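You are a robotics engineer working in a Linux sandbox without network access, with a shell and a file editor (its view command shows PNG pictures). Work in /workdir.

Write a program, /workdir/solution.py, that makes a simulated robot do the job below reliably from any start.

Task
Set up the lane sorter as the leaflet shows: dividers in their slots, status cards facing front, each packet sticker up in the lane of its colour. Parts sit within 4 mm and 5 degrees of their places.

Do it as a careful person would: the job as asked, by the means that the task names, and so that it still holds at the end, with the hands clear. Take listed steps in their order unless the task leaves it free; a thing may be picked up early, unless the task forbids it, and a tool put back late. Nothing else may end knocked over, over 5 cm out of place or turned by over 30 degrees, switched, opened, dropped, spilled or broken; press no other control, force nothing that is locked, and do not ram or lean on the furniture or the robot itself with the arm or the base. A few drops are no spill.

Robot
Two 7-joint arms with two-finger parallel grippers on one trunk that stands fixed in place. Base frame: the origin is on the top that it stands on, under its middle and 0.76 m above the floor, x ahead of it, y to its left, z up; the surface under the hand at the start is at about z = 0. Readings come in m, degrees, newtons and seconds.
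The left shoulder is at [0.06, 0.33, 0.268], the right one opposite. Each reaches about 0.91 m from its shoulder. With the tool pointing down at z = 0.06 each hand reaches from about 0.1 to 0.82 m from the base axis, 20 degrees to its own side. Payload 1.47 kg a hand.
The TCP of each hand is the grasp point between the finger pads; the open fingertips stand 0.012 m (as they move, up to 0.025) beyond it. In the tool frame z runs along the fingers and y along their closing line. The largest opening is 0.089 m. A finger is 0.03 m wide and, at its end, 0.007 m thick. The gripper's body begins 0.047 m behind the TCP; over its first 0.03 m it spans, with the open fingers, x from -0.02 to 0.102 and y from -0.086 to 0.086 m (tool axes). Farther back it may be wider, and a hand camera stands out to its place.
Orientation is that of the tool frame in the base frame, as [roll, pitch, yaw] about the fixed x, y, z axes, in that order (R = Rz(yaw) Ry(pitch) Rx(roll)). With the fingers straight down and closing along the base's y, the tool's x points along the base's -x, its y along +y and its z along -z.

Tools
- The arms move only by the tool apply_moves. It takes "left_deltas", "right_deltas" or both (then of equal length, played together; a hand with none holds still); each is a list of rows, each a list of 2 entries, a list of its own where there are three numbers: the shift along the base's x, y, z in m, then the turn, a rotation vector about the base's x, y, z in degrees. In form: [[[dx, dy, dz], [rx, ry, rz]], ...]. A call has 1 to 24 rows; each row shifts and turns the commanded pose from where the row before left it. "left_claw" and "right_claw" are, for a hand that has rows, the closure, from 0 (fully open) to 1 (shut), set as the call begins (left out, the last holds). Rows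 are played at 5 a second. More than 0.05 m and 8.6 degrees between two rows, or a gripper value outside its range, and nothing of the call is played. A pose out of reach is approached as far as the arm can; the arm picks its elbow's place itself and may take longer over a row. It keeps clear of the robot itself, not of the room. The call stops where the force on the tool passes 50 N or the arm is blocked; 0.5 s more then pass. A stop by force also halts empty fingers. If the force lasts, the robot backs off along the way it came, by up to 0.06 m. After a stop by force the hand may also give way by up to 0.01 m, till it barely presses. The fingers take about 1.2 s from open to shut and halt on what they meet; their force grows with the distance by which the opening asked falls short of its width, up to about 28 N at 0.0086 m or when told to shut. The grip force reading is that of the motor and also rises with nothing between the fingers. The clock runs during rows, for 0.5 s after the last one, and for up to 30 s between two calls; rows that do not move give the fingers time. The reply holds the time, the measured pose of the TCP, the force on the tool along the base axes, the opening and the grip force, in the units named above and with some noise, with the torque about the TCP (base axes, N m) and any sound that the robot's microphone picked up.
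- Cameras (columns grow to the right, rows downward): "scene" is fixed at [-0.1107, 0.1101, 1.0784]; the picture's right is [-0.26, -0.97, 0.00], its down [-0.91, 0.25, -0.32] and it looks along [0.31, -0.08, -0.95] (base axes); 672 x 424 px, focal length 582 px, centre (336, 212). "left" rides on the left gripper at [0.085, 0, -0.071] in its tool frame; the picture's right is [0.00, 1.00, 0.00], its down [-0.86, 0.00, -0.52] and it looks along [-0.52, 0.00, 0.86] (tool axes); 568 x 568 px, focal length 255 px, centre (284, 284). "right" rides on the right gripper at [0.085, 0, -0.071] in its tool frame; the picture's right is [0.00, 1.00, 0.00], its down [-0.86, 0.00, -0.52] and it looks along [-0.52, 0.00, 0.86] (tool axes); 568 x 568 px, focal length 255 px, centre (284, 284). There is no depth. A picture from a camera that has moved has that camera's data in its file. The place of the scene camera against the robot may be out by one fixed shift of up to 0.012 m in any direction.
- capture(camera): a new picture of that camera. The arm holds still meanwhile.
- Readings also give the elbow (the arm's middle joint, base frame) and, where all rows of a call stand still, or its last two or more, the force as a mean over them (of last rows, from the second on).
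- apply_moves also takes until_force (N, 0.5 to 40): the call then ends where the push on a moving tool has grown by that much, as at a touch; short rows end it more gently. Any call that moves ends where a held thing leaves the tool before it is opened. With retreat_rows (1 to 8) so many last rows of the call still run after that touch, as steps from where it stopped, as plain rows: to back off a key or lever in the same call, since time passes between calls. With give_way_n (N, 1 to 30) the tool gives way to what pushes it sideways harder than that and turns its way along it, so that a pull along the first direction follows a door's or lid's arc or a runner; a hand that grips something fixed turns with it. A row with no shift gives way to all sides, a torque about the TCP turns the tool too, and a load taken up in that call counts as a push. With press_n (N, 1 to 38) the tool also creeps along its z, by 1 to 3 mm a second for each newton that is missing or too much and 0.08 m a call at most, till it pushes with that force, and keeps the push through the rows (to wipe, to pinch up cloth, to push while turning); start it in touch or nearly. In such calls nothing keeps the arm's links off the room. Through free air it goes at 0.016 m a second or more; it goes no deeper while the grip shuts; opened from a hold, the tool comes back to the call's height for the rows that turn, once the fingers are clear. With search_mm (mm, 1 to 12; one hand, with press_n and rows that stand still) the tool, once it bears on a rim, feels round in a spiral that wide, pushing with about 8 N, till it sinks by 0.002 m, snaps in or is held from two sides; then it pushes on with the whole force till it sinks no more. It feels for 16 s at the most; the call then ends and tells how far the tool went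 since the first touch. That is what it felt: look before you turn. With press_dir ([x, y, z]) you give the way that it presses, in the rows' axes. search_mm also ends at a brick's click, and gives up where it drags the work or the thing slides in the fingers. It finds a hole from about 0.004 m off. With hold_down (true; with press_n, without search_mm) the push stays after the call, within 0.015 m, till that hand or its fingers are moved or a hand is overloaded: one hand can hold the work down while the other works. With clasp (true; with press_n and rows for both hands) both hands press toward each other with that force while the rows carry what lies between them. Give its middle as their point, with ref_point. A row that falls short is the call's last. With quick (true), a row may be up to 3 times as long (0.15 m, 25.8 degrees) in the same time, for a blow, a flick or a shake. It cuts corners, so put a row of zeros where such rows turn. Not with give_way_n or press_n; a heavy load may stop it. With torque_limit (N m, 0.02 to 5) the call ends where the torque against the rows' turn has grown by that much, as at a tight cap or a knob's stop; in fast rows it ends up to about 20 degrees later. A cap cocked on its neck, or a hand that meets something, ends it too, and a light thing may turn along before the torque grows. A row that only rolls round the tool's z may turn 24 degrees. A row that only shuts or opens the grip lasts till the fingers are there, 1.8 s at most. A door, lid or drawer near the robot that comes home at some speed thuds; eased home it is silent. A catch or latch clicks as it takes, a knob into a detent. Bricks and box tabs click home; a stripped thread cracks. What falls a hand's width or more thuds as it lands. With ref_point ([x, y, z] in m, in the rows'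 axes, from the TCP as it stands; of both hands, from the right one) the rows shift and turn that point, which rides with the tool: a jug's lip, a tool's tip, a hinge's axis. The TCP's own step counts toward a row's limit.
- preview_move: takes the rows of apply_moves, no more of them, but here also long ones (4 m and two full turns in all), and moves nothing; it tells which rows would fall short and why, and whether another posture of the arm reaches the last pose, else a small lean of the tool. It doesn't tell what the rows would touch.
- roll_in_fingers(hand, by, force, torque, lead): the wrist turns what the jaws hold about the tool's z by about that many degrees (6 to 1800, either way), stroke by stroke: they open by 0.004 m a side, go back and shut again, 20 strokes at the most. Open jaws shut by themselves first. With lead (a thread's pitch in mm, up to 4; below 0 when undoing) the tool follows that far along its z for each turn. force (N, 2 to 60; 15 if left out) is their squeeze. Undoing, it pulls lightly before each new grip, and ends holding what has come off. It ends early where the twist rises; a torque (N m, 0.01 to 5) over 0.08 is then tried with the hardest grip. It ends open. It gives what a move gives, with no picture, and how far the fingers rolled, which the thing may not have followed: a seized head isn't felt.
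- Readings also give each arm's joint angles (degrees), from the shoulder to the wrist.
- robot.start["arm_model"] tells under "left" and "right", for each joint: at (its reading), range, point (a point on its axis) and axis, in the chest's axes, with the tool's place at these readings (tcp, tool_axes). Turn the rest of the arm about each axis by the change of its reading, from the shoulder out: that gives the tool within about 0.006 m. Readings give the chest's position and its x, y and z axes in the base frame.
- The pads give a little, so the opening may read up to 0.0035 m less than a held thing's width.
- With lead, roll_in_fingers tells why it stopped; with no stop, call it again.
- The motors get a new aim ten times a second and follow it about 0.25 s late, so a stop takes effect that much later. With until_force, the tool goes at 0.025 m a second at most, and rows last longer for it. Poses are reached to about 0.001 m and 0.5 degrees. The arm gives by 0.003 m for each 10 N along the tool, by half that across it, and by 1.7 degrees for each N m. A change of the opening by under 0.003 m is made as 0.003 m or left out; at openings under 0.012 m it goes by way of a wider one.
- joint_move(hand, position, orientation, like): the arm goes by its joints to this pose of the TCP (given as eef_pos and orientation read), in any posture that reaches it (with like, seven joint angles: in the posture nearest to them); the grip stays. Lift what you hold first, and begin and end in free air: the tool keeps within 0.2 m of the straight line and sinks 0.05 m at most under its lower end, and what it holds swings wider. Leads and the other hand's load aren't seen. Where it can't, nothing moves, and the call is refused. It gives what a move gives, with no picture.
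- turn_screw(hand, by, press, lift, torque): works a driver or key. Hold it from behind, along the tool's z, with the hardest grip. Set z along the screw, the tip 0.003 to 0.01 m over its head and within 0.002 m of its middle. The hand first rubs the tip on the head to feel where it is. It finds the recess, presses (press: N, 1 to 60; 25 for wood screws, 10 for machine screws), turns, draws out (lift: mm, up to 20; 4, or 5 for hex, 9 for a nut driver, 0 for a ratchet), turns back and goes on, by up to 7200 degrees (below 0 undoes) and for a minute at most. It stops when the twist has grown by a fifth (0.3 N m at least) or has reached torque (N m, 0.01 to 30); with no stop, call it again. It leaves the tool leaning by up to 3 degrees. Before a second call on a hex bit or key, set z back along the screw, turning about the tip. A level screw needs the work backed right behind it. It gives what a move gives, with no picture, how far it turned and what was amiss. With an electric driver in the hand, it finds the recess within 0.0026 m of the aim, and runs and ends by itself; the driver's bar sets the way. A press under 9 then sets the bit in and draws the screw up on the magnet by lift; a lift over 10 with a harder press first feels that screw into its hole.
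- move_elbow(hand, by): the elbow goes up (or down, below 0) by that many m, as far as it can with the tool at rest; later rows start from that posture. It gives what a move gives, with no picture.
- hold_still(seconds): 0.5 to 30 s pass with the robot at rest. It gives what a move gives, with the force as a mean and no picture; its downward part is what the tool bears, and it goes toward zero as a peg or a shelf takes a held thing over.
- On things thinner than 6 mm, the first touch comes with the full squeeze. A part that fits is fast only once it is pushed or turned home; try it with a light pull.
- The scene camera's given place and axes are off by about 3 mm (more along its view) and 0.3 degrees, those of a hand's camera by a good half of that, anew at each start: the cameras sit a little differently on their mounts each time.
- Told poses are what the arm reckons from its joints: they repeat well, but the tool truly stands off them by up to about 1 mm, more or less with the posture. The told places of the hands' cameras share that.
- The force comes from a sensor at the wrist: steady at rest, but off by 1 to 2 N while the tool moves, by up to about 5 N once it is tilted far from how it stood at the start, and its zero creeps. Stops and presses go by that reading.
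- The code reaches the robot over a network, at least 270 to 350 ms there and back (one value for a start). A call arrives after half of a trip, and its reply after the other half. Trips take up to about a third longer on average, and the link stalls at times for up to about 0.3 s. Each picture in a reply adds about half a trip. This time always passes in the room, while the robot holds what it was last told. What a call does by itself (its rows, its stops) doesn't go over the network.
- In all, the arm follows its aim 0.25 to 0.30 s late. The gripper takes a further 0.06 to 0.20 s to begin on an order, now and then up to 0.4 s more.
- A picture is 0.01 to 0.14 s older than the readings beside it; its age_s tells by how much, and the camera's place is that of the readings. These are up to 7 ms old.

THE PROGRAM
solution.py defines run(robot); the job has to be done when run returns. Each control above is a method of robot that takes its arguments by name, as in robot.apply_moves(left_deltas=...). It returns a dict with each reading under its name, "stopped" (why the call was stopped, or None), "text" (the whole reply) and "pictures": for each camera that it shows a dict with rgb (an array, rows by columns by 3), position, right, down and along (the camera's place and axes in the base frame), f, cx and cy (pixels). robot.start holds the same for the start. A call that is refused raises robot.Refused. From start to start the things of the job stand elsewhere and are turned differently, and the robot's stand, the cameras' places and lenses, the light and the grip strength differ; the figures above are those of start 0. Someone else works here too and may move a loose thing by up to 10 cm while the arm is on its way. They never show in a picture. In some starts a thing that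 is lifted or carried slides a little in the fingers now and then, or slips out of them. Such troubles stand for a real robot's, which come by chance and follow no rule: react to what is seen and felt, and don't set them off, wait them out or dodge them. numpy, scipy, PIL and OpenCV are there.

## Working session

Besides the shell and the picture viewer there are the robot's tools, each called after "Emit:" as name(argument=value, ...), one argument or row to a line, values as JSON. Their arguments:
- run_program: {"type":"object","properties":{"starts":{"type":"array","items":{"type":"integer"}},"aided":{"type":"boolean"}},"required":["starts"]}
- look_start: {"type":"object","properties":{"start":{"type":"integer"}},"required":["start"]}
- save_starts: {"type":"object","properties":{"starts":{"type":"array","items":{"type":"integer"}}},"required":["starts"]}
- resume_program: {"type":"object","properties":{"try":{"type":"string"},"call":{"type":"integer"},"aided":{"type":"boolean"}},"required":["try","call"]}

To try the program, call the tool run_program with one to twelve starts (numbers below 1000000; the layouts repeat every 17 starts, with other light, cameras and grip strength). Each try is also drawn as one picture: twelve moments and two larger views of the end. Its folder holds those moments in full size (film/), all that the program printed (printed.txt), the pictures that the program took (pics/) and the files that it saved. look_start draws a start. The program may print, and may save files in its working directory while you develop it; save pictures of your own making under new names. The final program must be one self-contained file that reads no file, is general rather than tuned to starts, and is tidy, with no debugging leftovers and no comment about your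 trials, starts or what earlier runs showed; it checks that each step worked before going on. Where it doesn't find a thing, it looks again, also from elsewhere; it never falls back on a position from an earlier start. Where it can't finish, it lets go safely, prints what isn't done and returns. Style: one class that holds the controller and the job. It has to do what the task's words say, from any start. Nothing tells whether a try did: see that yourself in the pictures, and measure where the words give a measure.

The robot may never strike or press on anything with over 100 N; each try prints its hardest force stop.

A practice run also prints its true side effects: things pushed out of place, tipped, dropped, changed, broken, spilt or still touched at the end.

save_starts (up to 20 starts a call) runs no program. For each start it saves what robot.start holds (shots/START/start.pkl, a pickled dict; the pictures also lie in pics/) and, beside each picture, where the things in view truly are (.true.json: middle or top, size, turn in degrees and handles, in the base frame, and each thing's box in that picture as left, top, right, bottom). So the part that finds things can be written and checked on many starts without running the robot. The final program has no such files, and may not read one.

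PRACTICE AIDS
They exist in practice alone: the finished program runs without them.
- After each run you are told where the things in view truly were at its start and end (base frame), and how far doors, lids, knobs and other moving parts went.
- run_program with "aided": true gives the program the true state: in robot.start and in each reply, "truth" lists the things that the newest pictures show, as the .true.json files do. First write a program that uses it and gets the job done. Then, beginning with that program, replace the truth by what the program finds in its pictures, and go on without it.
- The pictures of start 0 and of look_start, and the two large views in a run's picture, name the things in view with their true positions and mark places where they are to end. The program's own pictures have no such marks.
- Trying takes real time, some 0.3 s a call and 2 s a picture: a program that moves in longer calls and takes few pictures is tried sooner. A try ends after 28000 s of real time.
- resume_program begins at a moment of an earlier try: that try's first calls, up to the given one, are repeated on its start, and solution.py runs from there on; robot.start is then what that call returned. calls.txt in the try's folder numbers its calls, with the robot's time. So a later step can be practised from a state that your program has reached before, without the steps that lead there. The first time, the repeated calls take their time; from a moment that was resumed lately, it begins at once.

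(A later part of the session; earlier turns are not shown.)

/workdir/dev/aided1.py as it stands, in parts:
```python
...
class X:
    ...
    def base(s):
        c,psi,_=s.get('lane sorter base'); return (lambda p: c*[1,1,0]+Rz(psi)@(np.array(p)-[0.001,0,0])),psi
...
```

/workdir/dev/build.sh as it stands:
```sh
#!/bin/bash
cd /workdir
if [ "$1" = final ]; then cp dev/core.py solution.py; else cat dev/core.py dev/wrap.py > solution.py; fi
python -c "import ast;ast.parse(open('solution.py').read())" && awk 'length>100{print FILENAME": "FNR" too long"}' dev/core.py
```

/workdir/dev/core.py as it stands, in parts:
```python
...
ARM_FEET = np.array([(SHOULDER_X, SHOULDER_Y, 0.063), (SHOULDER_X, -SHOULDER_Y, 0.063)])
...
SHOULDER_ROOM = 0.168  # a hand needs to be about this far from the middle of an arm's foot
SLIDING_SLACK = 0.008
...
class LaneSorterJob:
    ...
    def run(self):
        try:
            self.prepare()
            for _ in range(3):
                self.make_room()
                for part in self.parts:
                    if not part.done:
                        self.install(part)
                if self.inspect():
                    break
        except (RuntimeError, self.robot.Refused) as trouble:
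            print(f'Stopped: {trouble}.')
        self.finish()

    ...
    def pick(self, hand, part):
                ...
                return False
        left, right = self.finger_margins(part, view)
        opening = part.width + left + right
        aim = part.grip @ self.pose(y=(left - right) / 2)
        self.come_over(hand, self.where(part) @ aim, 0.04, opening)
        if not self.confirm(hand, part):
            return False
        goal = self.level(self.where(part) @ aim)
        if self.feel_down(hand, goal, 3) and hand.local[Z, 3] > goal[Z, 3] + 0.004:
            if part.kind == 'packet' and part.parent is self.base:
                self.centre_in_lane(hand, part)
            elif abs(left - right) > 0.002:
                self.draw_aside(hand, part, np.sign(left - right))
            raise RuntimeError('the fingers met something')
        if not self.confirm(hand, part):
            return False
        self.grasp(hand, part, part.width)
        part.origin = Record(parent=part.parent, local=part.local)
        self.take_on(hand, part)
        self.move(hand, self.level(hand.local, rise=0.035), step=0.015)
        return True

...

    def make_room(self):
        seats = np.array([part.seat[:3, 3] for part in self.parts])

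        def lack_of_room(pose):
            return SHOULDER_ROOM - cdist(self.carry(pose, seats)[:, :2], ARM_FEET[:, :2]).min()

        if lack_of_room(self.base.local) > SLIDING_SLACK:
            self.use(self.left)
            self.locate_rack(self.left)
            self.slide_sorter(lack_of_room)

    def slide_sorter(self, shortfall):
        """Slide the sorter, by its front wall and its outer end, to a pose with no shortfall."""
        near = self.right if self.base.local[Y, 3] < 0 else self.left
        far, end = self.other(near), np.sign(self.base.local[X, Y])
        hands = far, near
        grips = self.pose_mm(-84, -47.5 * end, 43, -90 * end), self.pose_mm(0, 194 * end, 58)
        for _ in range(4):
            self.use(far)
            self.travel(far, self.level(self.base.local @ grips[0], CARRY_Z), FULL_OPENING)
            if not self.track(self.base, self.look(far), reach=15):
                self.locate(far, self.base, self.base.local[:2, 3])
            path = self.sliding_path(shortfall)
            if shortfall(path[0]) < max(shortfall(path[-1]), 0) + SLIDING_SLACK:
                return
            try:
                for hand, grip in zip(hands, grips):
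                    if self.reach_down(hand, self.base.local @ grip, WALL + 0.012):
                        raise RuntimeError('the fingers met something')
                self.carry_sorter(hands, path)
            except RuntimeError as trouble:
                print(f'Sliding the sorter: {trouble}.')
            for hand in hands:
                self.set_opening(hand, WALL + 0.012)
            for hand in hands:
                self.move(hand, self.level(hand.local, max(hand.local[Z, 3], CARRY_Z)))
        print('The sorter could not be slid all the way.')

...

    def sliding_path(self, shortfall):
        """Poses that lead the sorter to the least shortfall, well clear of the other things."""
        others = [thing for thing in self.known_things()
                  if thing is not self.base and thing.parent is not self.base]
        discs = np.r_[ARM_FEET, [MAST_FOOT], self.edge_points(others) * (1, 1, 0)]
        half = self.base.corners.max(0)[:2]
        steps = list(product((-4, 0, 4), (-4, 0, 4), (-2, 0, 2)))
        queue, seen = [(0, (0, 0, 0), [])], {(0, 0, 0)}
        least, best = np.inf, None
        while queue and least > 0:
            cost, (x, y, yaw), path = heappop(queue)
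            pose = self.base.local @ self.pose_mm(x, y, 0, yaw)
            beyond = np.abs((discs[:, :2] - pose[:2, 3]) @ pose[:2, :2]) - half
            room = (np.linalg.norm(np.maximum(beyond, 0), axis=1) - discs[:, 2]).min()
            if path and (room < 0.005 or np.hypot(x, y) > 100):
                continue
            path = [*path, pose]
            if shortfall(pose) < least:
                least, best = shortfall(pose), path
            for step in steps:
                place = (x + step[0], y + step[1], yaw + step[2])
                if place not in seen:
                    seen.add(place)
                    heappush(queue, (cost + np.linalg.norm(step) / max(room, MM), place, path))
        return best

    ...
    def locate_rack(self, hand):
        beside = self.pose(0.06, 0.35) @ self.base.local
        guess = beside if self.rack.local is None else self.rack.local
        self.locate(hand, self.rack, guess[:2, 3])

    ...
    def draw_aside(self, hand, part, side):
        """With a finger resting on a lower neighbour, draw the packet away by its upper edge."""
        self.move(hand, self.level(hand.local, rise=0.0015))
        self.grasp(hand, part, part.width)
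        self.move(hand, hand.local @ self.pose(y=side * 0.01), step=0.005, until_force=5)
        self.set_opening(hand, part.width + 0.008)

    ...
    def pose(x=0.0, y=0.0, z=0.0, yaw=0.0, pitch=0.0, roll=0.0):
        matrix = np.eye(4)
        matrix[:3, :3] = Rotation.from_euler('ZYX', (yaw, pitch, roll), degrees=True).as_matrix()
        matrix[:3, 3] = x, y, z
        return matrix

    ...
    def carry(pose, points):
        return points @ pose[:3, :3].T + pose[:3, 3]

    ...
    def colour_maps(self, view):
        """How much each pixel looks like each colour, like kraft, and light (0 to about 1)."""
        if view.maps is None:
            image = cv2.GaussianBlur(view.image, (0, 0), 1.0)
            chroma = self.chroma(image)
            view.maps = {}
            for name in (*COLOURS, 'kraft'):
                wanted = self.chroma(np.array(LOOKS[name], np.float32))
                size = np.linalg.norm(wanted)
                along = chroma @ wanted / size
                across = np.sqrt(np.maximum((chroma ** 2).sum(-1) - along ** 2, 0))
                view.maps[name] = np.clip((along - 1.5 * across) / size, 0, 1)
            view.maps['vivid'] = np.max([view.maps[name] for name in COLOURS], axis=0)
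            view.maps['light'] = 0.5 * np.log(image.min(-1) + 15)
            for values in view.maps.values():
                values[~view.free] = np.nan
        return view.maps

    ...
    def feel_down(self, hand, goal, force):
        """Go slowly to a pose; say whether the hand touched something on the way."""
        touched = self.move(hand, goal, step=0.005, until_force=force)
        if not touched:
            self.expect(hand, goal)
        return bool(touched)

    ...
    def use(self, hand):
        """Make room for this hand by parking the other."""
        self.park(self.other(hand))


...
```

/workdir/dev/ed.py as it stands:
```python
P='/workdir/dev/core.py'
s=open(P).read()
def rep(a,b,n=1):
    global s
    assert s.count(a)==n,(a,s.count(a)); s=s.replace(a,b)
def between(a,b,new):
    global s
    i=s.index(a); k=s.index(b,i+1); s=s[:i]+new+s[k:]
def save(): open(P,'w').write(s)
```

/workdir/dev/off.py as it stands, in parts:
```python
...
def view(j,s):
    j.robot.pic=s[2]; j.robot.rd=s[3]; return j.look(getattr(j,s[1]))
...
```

```bash
cd /workdir/dev && sed -n 1260,1610p core.py; cat wrap.py; cat sum.py; cat chk.py
```

```text
        scores = 1
        for key, weight, pairs in thing.probes:
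            x, y, height = pairs.reshape(-1, 3).T
            points = np.stack(np.broadcast_arrays(places[:, :1] + cos * x - sin * y,
                                                  places[:, 1:2] + sin * x + cos * y,
                                                  height + z), axis=-1)
            values = self.lookup(maps[key], self.project(view, points))
            contrast = np.tanh(3 * (values[:, ::2] - values[:, 1::2]))
            count = len(pairs) - 0.6 * np.isnan(contrast).sum(1)
            scores = scores * np.maximum(np.nansum(contrast, axis=1) / count, 0.05) ** weight
        return scores

    def likeness(self, thing, view, pose):
        place = np.r_[pose[:2, 3], self.angles(pose)[0]]
        return self.probe(thing, view, place[None], pose[Z, 3])[0]

    def search(self, thing, view, centre, half_range, z=0.0):
        """Look for the thing, in any heading, round a point; say whether it is found."""
        size = np.abs(thing.corners[:, :2]).max()
        step = np.array([0.007 + size / 30, 0.007 + size / 30, 8.0])
        offsets = np.arange(-half_range, half_range + step[0] / 2, step[0])
        places = np.array(list(product(centre[0] + offsets, centre[1] + offsets,
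                                       np.arange(0, 360, step[2]))))
        scores = np.concatenate([self.probe(thing, view, chunk, z)
                                 for chunk in np.array_split(places, len(places) // 8000 + 1)])
        neighbours = np.array(list(product((0, -1, 1), repeat=3)))
        before, results = (thing.parent, thing.local), []
        thing.parent = None
        for _ in range(5):
            place = places[scores.argmax()]
            apart = np.abs(places - place)
            turn = np.minimum(apart[:, 2], 360 - apart[:, 2])
            scores[(apart[:, :2].max(1) < size / 2) & (turn < 40)] = -np.inf
            for scale in (0.5, 0.5, 0.25, 0.25):
                trials = place + neighbours * step * scale
                place = trials[self.probe(thing, view, trials, z).argmax()]
            thing.local = self.pose(place[0], place[1], z, place[2])
            share = self.fit(thing, view, reach=8 + size / MM / 14)
            results.append((share, self.likeness(thing, view, thing.local), thing.local))
        share, score, thing.local = max(results, key=lambda result: sum(result[:2]))
        found = share > thing.agreement and score > 0.4 and share + score > 1
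        if not found:
            thing.parent, thing.local = before
        return found

    def search_fallen(self, part, views, centre):
        """Pose of the middle, lying or leaning in any way, at which a part's outline suits best.

        A guess is x and y of the middle, the height of the lowest corner, yaw, pitch and roll.
        Many random guesses are sifted and improved on ever sharper maps of lines.
        """
        half = part.size / 2 - (MM if part.kind == 'divider' else 0)
        # The six edges that make the outline as seen from the corner (1, 1, 1).
        rim = half * np.array([[np.insert((side, -side), axis, step)
                                for step in np.linspace(-0.8, 0.8, 6)]
                               for axis, side in product((X, Y, Z), (-1.0, 1.0))])
        weights = np.repeat(np.sqrt(np.maximum(half - MM, 0)), 2)

        def unpack(guesses):
            turns = Rotation.from_euler('ZYX', guesses[:, 3:], degrees=True).as_matrix()
            return turns, guesses[:, :3] + np.outer(np.abs(turns[:, Z]) @ half, (0, 0, 1))

        def rate(guesses, maps):
            turns, middles = unpack(guesses)
            sides = 0
            for view, lines in zip(views, maps):
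                rays = ((self.camera(view)[:3, 3] - middles)[:, None] @ turns)[:, 0]
                mirror = np.sign(rays[:, None] * rays[:, (Z, Z, X, X, X, X), None])
                points = (rim * mirror[:, :, None]).reshape(len(turns), -1, 3)
                points = middles[:, None] + points @ turns.transpose(0, 2, 1)
                pixels = self.project(view, points).reshape(-1, *rim.shape[:2], 2)
                ways = self.direction(pixels[:, :, -1:] - pixels[:, :, :1])
                # Seen edge on, any single line would pass for a plate.
                facing = np.abs(rays) @ (part.width / part.size) / np.linalg.norm(rays, axis=1)
                trust = np.minimum(0.35 + 2.5 * facing, 1)[:, None] / len(views)
                sides = sides + trust * self.lookup(lines, pixels, ways).mean(-1)
            behind, aside, _ = self.carry(np.linalg.inv(self.leaflet.local), middles).T
            past_rack = self.carry(np.linalg.inv(self.rack.local), middles)[:, Y] > 0.15
            # The leaflet's drawings and the clear plates beyond the rack look much like parts.
            allowed = ~past_rack & ((behind < 0) | (np.abs(aside) > 0.21))
            return allowed * (np.exp(np.average(np.log(sides + 0.1), 1, weights)) - 0.1)

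        random = np.random.default_rng(int(views[0].image.sum()))
        highest = 0.085 if part.kind == 'packet' else 0.035
        guesses = random.uniform((*centre - 0.18, 0, 0, -45, 0),
                                 (*centre + 0.18, highest, 180, 45, 180), (300000, 6))
        sharp = [self.strange_lines(view, part) for view in views]
        for keep, radius in ((1500, 5), (300, 3), (60, 1), (20, 0)):
            disc = cv2.getStructuringElement(cv2.MORPH_ELLIPSE, (2 * radius + 1, 2 * radius + 1))
            maps = [np.dstack([cv2.GaussianBlur(cv2.dilate(line, disc), (0, 0), 0.7 + radius / 2)
                               for line in lines]) for lines in sharp]
            scores = np.concatenate([rate(chunk, maps) for chunk in np.array_split(guesses, 30)])
            guesses = guesses[np.argsort(-scores)[:keep]]
            for _ in range(6):
                spread = (0.5 + radius) * np.linspace(0, 1.5, 9000 // keep)[:, None, None]
                trials = random.normal(guesses, spread * (MM, MM, MM, 0.7, 1, 2))
                trials[..., Z] = np.clip(trials[..., Z], 0, highest)
                scores = rate(trials.reshape(-1, 6), maps).reshape(-1, keep)
                guesses = trials[scores.argmax(0), np.arange(keep)]
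        best = guesses[scores.max(0).argmax()]
        yaw, pitch, roll = best[YAW], best[PITCH], (best[ROLL] + 90) % 180 - 90
        # An edge that is all but level lies on something level.
        pitch, roll = (90 * round(angle / 90) if (angle + 3.5) % 90 < 7 else angle
                       for angle in (pitch, roll))
        return self.pose(*unpack(best[None])[1][0], yaw, pitch, roll), scores.max()

    def track(self, thing, view, free=(X, Y, YAW), reach=10, demand=None):
        """Fit the thing near where it was last; if it isn't there, change nothing."""
        before = thing.local
        found = self.fit(thing, view, free, reach) > (demand or thing.agreement)
        if not found:
            thing.local = before
        return found

    def has_its_colour(self, card, view):
        pixels = self.project(view, self.carry(self.where(card), card.mark))
        return np.nansum(self.lookup(self.colour_maps(view)[card.colour], pixels) - 0.1) > 0

    def orient(self, part, views, turns):
        """Give a part's model that one of these turns with which its sticker or print shows.

        Where it shows with none, return those with which it would be out of sight.
        """
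        measure = self.sticker_contrast if part.kind == 'packet' else self.print_contrast
        before, scores = part.local, []
        for turn in turns:
            part.local = before @ turn
            contrasts = [contrast for view in views for contrast in measure(part, view)]
            scores.append(np.mean(contrasts) if len(contrasts) >= 3 else 1)
        best = turns[np.argmax(scores)]
        part.local = before @ best
        return [np.linalg.inv(best) @ turn for turn, score in zip(turns, scores)
                if score == max(scores) == 1]

    def rows_in_sight(self, part, view, rows):
        """The pixels of what is in sight of each of these rows of points on a part."""
        return [self.project(view, row[self.unhidden(view, row)])
                for row in self.carry(self.where(part), rows)]

    def sticker_contrast(self, packet, view):
        """Row by row, how clearly the sticker and the label show; over 1, they are there."""
        maps = self.colour_maps(view)
        for sticker, label in zip(*(self.rows_in_sight(packet, view, packet.mark * (end, 1, 1))
                                    for end in (1, -1))):
            if min(len(sticker), len(label)) > 20:
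                tints = [self.lookup(maps[packet.colour], row).mean() for row in (sticker, label)]
                covered = 1 - self.lookup(maps['kraft'], label).mean()
                yield min((tints[0] - tints[1]) / 0.1, covered / 0.6)

    def print_contrast(self, card, view):
        """Row by row, how clearly the print shows; over 1, it is there."""
        for row in self.rows_in_sight(card, view, card.mark):
            if len(row) > 30:
                brightness = self.lookup(view.image, row).max(1)
                # Strokes are narrow and get filled in; broad shadows are left as they are.
                filled = grey_closing(brightness, 15) + 1e-3
                yield np.mean(1 - brightness / filled) / PRINT_CONTRAST

    # ---- Moving ----------------------------------------------------------------------------

    def take_readings(self, readings):
        """Keep the hands' state; raise if one of them has lost what it held."""
        for hand in (self.left, self.right):
            tool = Rotation.from_euler('xyz', readings[f'{hand.side}_orientation'], degrees=True)
            hand.local = np.eye(4)
            hand.local[:3, :3] = tool.as_matrix() @ TOOL_DOWN
            hand.local[:3, 3] = readings[f'{hand.side}_eef_pos']
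            hand.opening = readings[f'{hand.side}_finger_gap']
            hand.joints = readings[f'{hand.side}_joint angles']
        for hand in (self.left, self.right):
            if hand.load is not None and not self.holds(hand):
                self.attach(hand.load, None)
                hand.load = None
                raise RuntimeError('it slipped out of the fingers')

    def level(self, pose, z=None, rise=0.0):
        """The hand's pose with the jaws level, at height z or raised by so much."""
        height = pose[Z, 3] + rise if z is None else z
        return self.pose(*pose[:2, 3], height, *self.angles(pose)[:2])

    @staticmethod
    def wrist_angle(hand, stance):
        """What the last joint reads at a stance while the elbow is up."""
        bearing = np.arctan2(stance[Y] - hand.sign * SHOULDER_Y, stance[X] - SHOULDER_X)
        return hand.sign * (stance[YAW] - np.degrees(bearing)) - 180

    def stance(self, hand, pose, wrist):
        """A pose as (x, y, z, yaw, pitch, roll), its yaw wound to bring the wrist near an angle."""
        stance = np.r_[pose[:3, 3], self.angles(pose)]
        stance[YAW] += hand.sign * 360 * round((wrist - self.wrist_angle(hand, stance)) / 360)
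        return stance

    def strain(self, hand, pose):
        """How awkward a pose is: with the wrist wound up, or drawn in close to the shoulder."""
        wrist = self.wrist_angle(hand, self.stance(hand, pose, WRIST_MIDDLE))
        x, y, _ = self.carry(pose, np.array([0, 0, 0.25]))
        cramped = max(0.195 - np.hypot(x - SHOULDER_X, y - hand.sign * SHOULDER_Y), 0)
        return 0.05 * abs(wrist) + max(abs(wrist - WRIST_MIDDLE) - 110, 0) + 3000 * cramped

    @staticmethod
    def route(start, end):
        """Stances that lead from one to another: up, out into the open, across, in, and down."""
        across = np.linalg.norm(end[:2] - start[:2])
        turn = abs(end[YAW] - start[YAW])
        if across < 0.004 and turn < 2:
            return [start, end]
        stances = [np.r_[each[:2], max(each[Z], CARRY_Z), each[3:]] for each in (start, end)]
        if across > 0.12 or turn > 30:
            stances[1:1] = [np.r_[max(each[X], OPEN_X), each[1:]] for each in stances]
        route = [start]
        for stance in stances:
            if all((np.abs(stance - other) > (0.004, 0.004, 0.004, 2, 2, 2)).any()
                   for other in (route[-1], end)):
                route.append(stance)
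        return [*route, end]

    def rows(self, start, end, step, turn=8):
        """Rows of at most so many m and degrees that lead from one stance to another."""
        change = end - start
        count = int(max(np.linalg.norm(change[:3]) / step, np.linalg.norm(change[3:]) / turn)) + 1
        return self.rows_through([self.pose(*each) for each in np.linspace(start, end, count + 1)])

    @staticmethod
    def rows_through(poses):
        return [[(after[:3, 3] - before[:3, 3]).tolist(),
                 Rotation.from_matrix(after[:3, :3] @ before[:3, :3].T)
                 .as_rotvec(degrees=True).tolist()] for before, after in zip(poses, poses[1:])]

    def plan(self, hand, goal):
        """The route to a pose, winding the wrist the better way, and whether the arm can do it."""
        start = self.stance(hand, hand.local, hand.joints[6])
        ends = [self.stance(hand, goal, wrist) for wrist in (-100, 100)]
        wrists = {round(self.wrist_angle(hand, end)): end for end in ends}
        usable = [wrist for wrist in wrists if abs(wrist - WRIST_MIDDLE) < 205]
        usable.sort(key=lambda wrist: abs(wrist - WRIST_MIDDLE) + abs(wrist - hand.joints[6]) / 10)
        routes = [self.route(start, wrists[wrist]) for wrist in usable]
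        for route in routes:
            rows = [row for leg in zip(route, route[1:]) for row in self.rows(*leg, 1, 90)]
            if 'fall short' not in self.robot.preview_move(**{f'{hand.side}_deltas': rows})['text']:
                return route, True
        return routes[0], False

    def go(self, hand, stance, step=0.04, opening=None, **options):
        """Go straight to a stance; return why the robot stopped, if it did."""
        rows = self.rows(self.stance(hand, hand.local, hand.joints[6]), stance, step)
        if opening is not None:
            options[f'{hand.side}_claw'] = float(np.clip(1 - opening / FULL_OPENING, 0, 1))
        for first in range(0, len(rows), 24):
            options[f'{hand.side}_deltas'] = rows[first:first + 24]
            reply = self.robot.apply_moves(**options)
            self.take_readings(reply)
            if reply['stopped']:
                return reply['stopped']
        return None

    def move(self, hand, goal, **options):
        """Go straight to a pose that is near."""
        return self.go(hand, self.stance(hand, goal, hand.joints[6]), **options)

    def is_at(self, hand, goal):
        distance, turn = self.difference(hand.local, goal)
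        return distance < 0.004 and turn < 2

    def expect(self, hand, goal):
        """If the hand has not got to a pose, give up the grip that is being tried."""
        if not self.is_at(hand, goal):
            self.failed_grips.add((hand.side, id(self.part.grip)))
            raise RuntimeError('the hand did not get where it should')

    def come_over(self, hand, goal, clearance, opening=None):
        """Come straight down through free air to stand so high over a pose."""
        above, near = self.level(goal, CARRY_Z), self.level(goal, rise=clearance)
        self.travel(hand, above, opening)
        self.expect(hand, above)
        self.move(hand, near, step=0.025)
        self.expect(hand, near)

    def reach_down(self, hand, goal, opening):
        """Come along the fingers to a pose; say whether a touch ended that early."""
        above = goal @ self.pose(z=APPROACH)
        self.travel(hand, above, opening)
        self.expect(hand, above)
        return self.feel_down(hand, goal, 3)

    def feel_down(self, hand, goal, force):
        """Go slowly to a pose; say whether the hand touched something on the way."""
        touched = self.move(hand, goal, step=0.005, until_force=force)
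        if not touched:
            self.expect(hand, goal)
        return bool(touched)

    def travel(self, hand, goal, opening=None):
        """Take the hand as near as it gets to a pose, over everything that stands on the table."""
        route, _ = self.plan(hand, goal)
        for start, stance in zip(route, route[1:]):
            last_and_high = stance is route[-1] and start[Z] > CARRY_Z - 0.01
            stopped = self.go(hand, stance, opening=opening if last_and_high else None)
            if stopped and 'force' in stopped:
                raise RuntimeError(f'the {hand.side} arm met something on its way')
            elbow_out = hand.joints[1] < -80 or abs(hand.joints[2]) > 70
            roomy = stance[X] >= OPEN_X and abs(self.wrist_angle(hand, stance)) < 130
            if (elbow_out and roomy) or not self.is_at(hand, self.pose(*stance)):
                self.change_posture(hand, stance)
        if opening is not None and abs(hand.opening - opening) > 0.003:
            self.set_opening(hand, opening)

    def change_posture(self, hand, stance):
        """Try to get to a stance by the joints, well above the table, with the elbow up."""
        high = max(stance[Z], 0.3)
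        self.move(hand, self.pose(z=high - hand.local[Z, 3]) @ hand.local)
        wrist = self.wrist_angle(hand, stance)
        like = [wrist + 180 - hand.sign * stance[YAW], -25, 0, hand.joints[3], 0, 75,
                np.clip(wrist, -170, 170)]
        tool = Rotation.from_matrix(self.pose(*stance)[:3, :3] @ TOOL_DOWN)
        with suppress(self.robot.Refused):
            self.take_readings(self.robot.joint_move(
                hand=hand.side, position=[float(stance[X]), float(stance[Y]), float(high)],
                orientation=tool.as_euler('xyz', degrees=True).tolist(),
                like=[float(angle) for angle in like]))
        self.move(hand, self.pose(*stance))

    def side_limit(self, hand):
        """How far (y) to a hand's own side the air over the table is free."""
        if self.base.local is None:
            return hand.sign * 0.3
        return self.base.local[Y, 3] + hand.sign * 0.45

    def park(self, hand):
        goal = self.pose(0.3, self.side_limit(hand), 0.4, hand.sign * 170)
        if not self.is_at(hand, goal):
            self.travel(hand, goal)

    def other(self, hand):
        return self.right if hand is self.left else self.left

    def use(self, hand):
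        """Make room for this hand by parking the other."""
        self.park(self.other(hand))


def run(robot):
    LaneSorterJob(robot).run()


import pickle, time, traceback
np.set_printoptions(precision=1, suppress=True, linewidth=200)


class Spy:
    def __init__(s, robot): s._r = robot; s.truth = robot.start.get('truth'); s.last = robot.start; s.n = 0; s.pic = None
    def __getattr__(s, k):
        f = getattr(s._r, k)
        if not callable(f) or k == 'Refused': return f
        def g(**kw):
            s.n += 1
            r = f(**kw)
            if k == 'capture': s.truth = r.get('truth'); s.pic = r['pictures'][kw['camera']]
            elif k != 'preview_move':
                s.last = r
                if 'left_deltas' in kw and 'right_deltas' in kw: s.log('BOTH', r['stopped'], *[(h[0], r[h + '_eef_pos'], r[h + '_force'], r[h + '_wrist_torque'], r[h + '_finger_gap']) for h in ('left', 'right')], [l for l in r['text'].split('\n') if 'short' in l])
            elif 'fall short' in r['text']: s.log('PREVIEW', r['text'][:330].replace('\n', ' '))
            return r
        return g


class Dev(LaneSorterJob):
    def __init__(s, robot):
        s.f = open('log.txt', 'w'); s.shots = []; s.depth = 0
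        super().__init__(Spy(robot)); s.robot.log = s.log
    def log(s, *a): print(f"[{s.robot.n} {s.robot.last.get('time_s', 0):.0f}s]", *a, file=s.f, flush=True)
    def things(s): return [s.base, s.rack, s.leaflet, *s.parts]
    def state(s):
        nm = lambda p: None if p is None else getattr(p, 'name', None) or p.side
        return {t.name: (nm(t.parent), t.local, getattr(t, 'seat', None), getattr(t, 'done', None)) for t in s.things()}, (s.left.mount.copy(), s.right.mount.copy())
    def look(s, hand):
        v = super().look(hand); v.index = len(s.shots); v.truth = s.robot.truth
        pic = dict(s.robot.pic)
        rd = {k: x for k, x in s.robot.last.items() if k not in ('pictures', 'text', 'truth', 'arm_model')}
        s.shots.append(['', hand.side, pic, rd, s.robot.truth, s.state()])
        return v
    def terr(s, thing, truth):
        if not truth or thing.local is None: return ''
        n = thing.name
        n = ('lane sorter base' if n == 'sorter base' else 'divider rack' if n == 'rack' else 'short lane divider' if 'divider' in n
             else n.replace(' card', ' status card').replace(' packet', '-stickered packet'))
        P = s.where(thing); c = [t for t in truth if t['name'] == n]
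        if not c: return ''
        mid = s.carry(P, (thing.corners.min(0) + thing.corners.max(0)) / 2)
        t = min(c, key=lambda t: np.linalg.norm(np.subtract(t['centre'], mid)))
        d = (mid - t['centre']) @ P[:3, :3] * 1000
        dy = (s.angles(P)[0] - t['yaw'] - 90 + 180) % 360 - 180
        return f'err {d} {dy:.1f}'
    def fit(s, thing, view, free=(X, Y, YAW), reach=10):
        b = thing.local; a = super().fit(thing, view, free, reach)
        D = np.linalg.inv(b) @ thing.local
        s.log('  ' * s.depth, f'fit #{view.index} {thing.name} {a:.2f} d', np.r_[D[:3, 3] * 1000, s.angles(D)], s.terr(thing, view.truth))
        return a
    def search_fallen(s, part, views, centre):
        P, sc = super().search_fallen(part, views, centre); k = part.parent, part.local; part.parent, part.local = None, P @ np.linalg.inv(part.middle)
        T = [t for v in views for t in v.truth or []]
        s.log('  ' * s.depth, f'fallen #{views[0].index} {sc:.2f}', s.carry(np.linalg.inv(s.base.local) @ P, np.zeros(3)) * 1000, s.angles(np.linalg.inv(s.base.local) @ P), s.terr(part, T).rsplit(' ', 1)[0]); part.parent, part.local = k
        return P, sc
    def best_way(s, hand, ways):
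        w = super().best_way(hand, ways)
        s.log('  ' * s.depth, 'way', len(ways), w and (w.hand.side, 'open', round(getattr(w, 'opening', 0) * 1000), (w.goal[:3, 3] * 1000).round(), s.angles(w.goal).round())); return w
    def sliding_path(s, g):
        path = super().sliding_path(g); s.log('PATH', [(*(p[:2, 3] * 1000).round().astype(int).tolist(), round(s.angles(p)[0])) for p in path[::-4][::-1]]); return path
    def probe(s, *a):
        r = super().probe(*a); s.score = r.max(); return r
    def go(s, hand, stance, step=0.04, opening=None, **o):
        try:
            r = super().go(hand, stance, step, opening, **o)
        finally:
            L = s.robot.last; txt = L['text']
            s.log('  ' * s.depth, 'go', hand.side[0], np.r_[stance[:3] * 1000, stance[3:]].round(), 'off', (hand.local[:3, 3] - stance[:3]) * 1000, f'gap {hand.opening*1000:.1f}',
                  'F', np.array(L[f'{hand.side}_force']), 'q', np.array(hand.joints).round().astype(int), f"ez {L[f'{hand.side}_elbow'][2]:.2f}", (np.array(L[f'{hand.side}_elbow'][:2])*100).astype(int), (L['stopped'] or '')[:70], ' '.join(l for l in txt.split('\n') if 'heard' in l))
        return r
    def run(s):
        try:
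            super().run()
            if s.robot.truth is not None:
                s.robot.capture(camera='scene'); s.final(s.robot.truth)
        except Exception:
            s.log(traceback.format_exc()); print(traceback.format_exc()[-600:])
        finally:
            pickle.dump(s.shots, open('shots.pkl', 'wb'))
    def final(s, T):
        b = [t for t in T if t['name'] == 'lane sorter base'][0]
        B = s.pose(b['centre'][0], b['centre'][1], 0, b['yaw'] + 90) @ s.pose(-0.001); o = []
        for p in s.parts:
            if not hasattr(p, 'seat'): continue
            k = p.parent, p.local; p.parent, p.local = None, B @ p.seat
            o.append(p.name[0] + p.name.split()[1][0] + ':' + s.terr(p, T)[4:].replace('  ', ' ')); p.parent, p.local = k
        s.log('FINAL', *o)


def _traced(name):
    def g(s, *a, **k):
        lab = ' '.join(getattr(x, 'name', None) or getattr(x, 'side', '') for x in a if isinstance(x, Record))
        s.log('  ' * s.depth + '>', name, lab); s.depth += 1
        try:
            r = getattr(LaneSorterJob, name)(s, *a, **k)
            if name in ('search', 'check', 'is_seated', 'inspect', 'read_leaflet'): s.log('  ' * s.depth + '<', name, r)
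            if name == 'calibrate': s.log('  mount', a[0].mount.round(2).tolist())
            return r
        except Exception as e:
            s.log('  ' * s.depth + '!', name, e); raise
        finally: s.depth -= 1
    setattr(Dev, name, g)


for _n in 'calibrate read_leaflet install pick place check is_seated inspect finish seek search show take_stock put_back change_posture find_fallen take_up hand_over drag_clear slide_sorter carry_sorter'.split(): _traced(_n)


def run(robot):
    Dev(robot).run()
import sys,re,glob,collections,numpy as np
for r in sorted(glob.glob(f'/workdir/runs/{sys.argv[1]}*')):
    L=open(r+'/log.txt').read().split('\n'); print('==',r.split('/')[-1])
    A=collections.defaultdict(list); ctx=''; insearch=False
    for l in L:
        if '> search' in l: insearch=True; best=[]
        m=re.search(r'fit #(\d+) (.*?) (\d\.\d\d) d',l)
        if m:
            k=m[2].split()[-1] if 'divider' not in m[2] else 'divider'
            if insearch: best.append((float(m[3]),k,m[1]))
            else: A[k].append((float(m[3]),m[1]))
        if '< search' in l: insearch=False; b=max(best); A['s:'+b[1]].append((b[0],b[2]))
    print('  low:',*[k+' '+','.join(f'{a:.2f}#{i}' for a,i in sorted(v)[:2])+';' for k,v in A.items()])
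    ez=[float(x) for l in L for x in re.findall(r'ez (\d\.\d+)',l)]
    print('  min elbow',min(ez),'postures',sum('> change_posture' in l for l in L),'heard',[re.search(r'\[(\d+)',l)[1]+l.split('heard')[1][:12] for l in L if 'heard' in l])
    for l in L:
        if 'FINAL' in l:
            E=re.findall(r'(\w\w):\[(.*?)\] (\S+)',l); print('  final',*[f"{n}:{np.linalg.norm([float(x) for x in v.split()]):.1f}/{abs(float(t)):.0f}" for n,v,t in E])
"""chk.py: lines 'start bx by byaw  then 11 x (x y z yaw)' in mm; order: 3 dividers, cards y b g r, packets y b g r"""
import sys,numpy as np
for l in sys.stdin:
    v=[float(x) for x in l.split()]
    if not v: continue
    bx,by,w=v[1:4]; a=np.radians(w+90); R=np.array([[np.cos(a),-np.sin(a)],[np.sin(a),np.cos(a)]]); P=np.array(v[4:]).reshape(11,4)
    q=(P[:,:2]-(bx,by))@R+(1,0); L=(142.5,47.5,-47.5,-142.5)
    d=sorted(range(3),key=lambda i:q[i,1]); q[:3]=q[d]
    G=np.array([(0,y,47) for y in (-95,0,95)]+[(85,y,105) for y in L]+[(0,y,14.5+h/2) for y,h in zip(L,(40,31,35,46))])
    e=np.linalg.norm(np.c_[q,P[:,2]]-G,axis=1); t=np.abs((P[:,3]-w+180)%360-180)
    print(int(v[0]),'worst mm %.1f'%e.max(),'worst deg',t.max())
```

```bash
cd /workdir/dev && cp core.py core_v10.py && cat > /tmp/e1.py <<'EOF'
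import sys; sys.path.insert(0,'/workdir/dev')
import ed; from ed import *
rep("""            view.maps['vivid'] = np.max(""",
"""            # Glare bleaches yellow toward kraft, but leaves its hue.
            hue = cv2.cvtColor(image, cv2.COLOR_RGB2HSV)[..., 0]
            pale = (np.interp(hue, (38, 55, 75, 90), (0, 1, 1, 0))
                    * np.interp(image[..., 1] - image[..., 2], (20, 45), (0, 1)))
            view.maps['yellow'] = np.maximum(view.maps['yellow'], pale, dtype=np.float32)
            view.maps['vivid'] = np.max(""")
rep("""        if self.feel_down(hand, goal, 3) and hand.local[Z, 3] > goal[Z, 3] + 0.004:
            if part.kind""","""        if self.feel_down(hand, goal, 3) and hand.local[Z, 3] > goal[Z, 3] + 0.004:
            print(f'The fingers met something on their way to the {part.name}.')
            if part.kind""")
rep("""                self.draw_aside(hand, part, np.sign(left - right))
            raise RuntimeError('the fingers met something')
""","""                self.draw_aside(hand, part, np.sign(left - right))
            return False
""")
between("    def make_room(self):","    def slide_sorter(self, shortfall):",'''    def shortfall(self, pose):
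        """How much room a hand would lack at the tightest seat, with the sorter at this pose."""
        seats = self.carry(pose, np.array([part.seat[:3, 3] for part in self.parts]))
        return SHOULDER_ROOM - cdist(seats[:, :2], ARM_FEET[:, :2]).min()

''')
rep('''    def slide_sorter(self, shortfall):
        """Slide the sorter, by its front wall and its outer end, to a pose with no shortfall."""
''','''    def slide_sorter(self):
        """Slide the sorter, by its front wall and its outer end, to a pose with no shortfall."""
        self.use(self.left)
        self.locate_rack(self.left)
''')
rep("""            path = self.sliding_path(shortfall)
            if shortfall(path[0]) < max(shortfall(path[-1]), 0) + SLIDING_SLACK:""",
"""            path = self.sliding_path()
            if self.shortfall(path[0]) < max(self.shortfall(path[-1]), 0) + SLIDING_SLACK:""")
rep("def sliding_path(self, shortfall):","def sliding_path(self):")
rep("""            if shortfall(pose) < least:
                least, best = shortfall(pose), path""","""            if self.shortfall(pose) < least:
                least, best = self.shortfall(pose), path""")
rep("""                self.make_room()
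""","""                if self.shortfall(self.base.local) > SLIDING_SLACK:
                    self.slide_sorter()
""")
save()
EOF
python /tmp/e1.py && sed -i 's/def sliding_path(s, g):/def sliding_path(s):/; s/super().sliding_path(g)/super().sliding_path()/' wrap.py && ./build.sh && python - <<'EOF'
import numpy as np
a=np.zeros((2,2),np.float32); b=np.ones((2,2))
print(np.maximum(a,b,dtype=np.float32).dtype, np.__version__)
EOF
```

```text
float32 2.3.5
```

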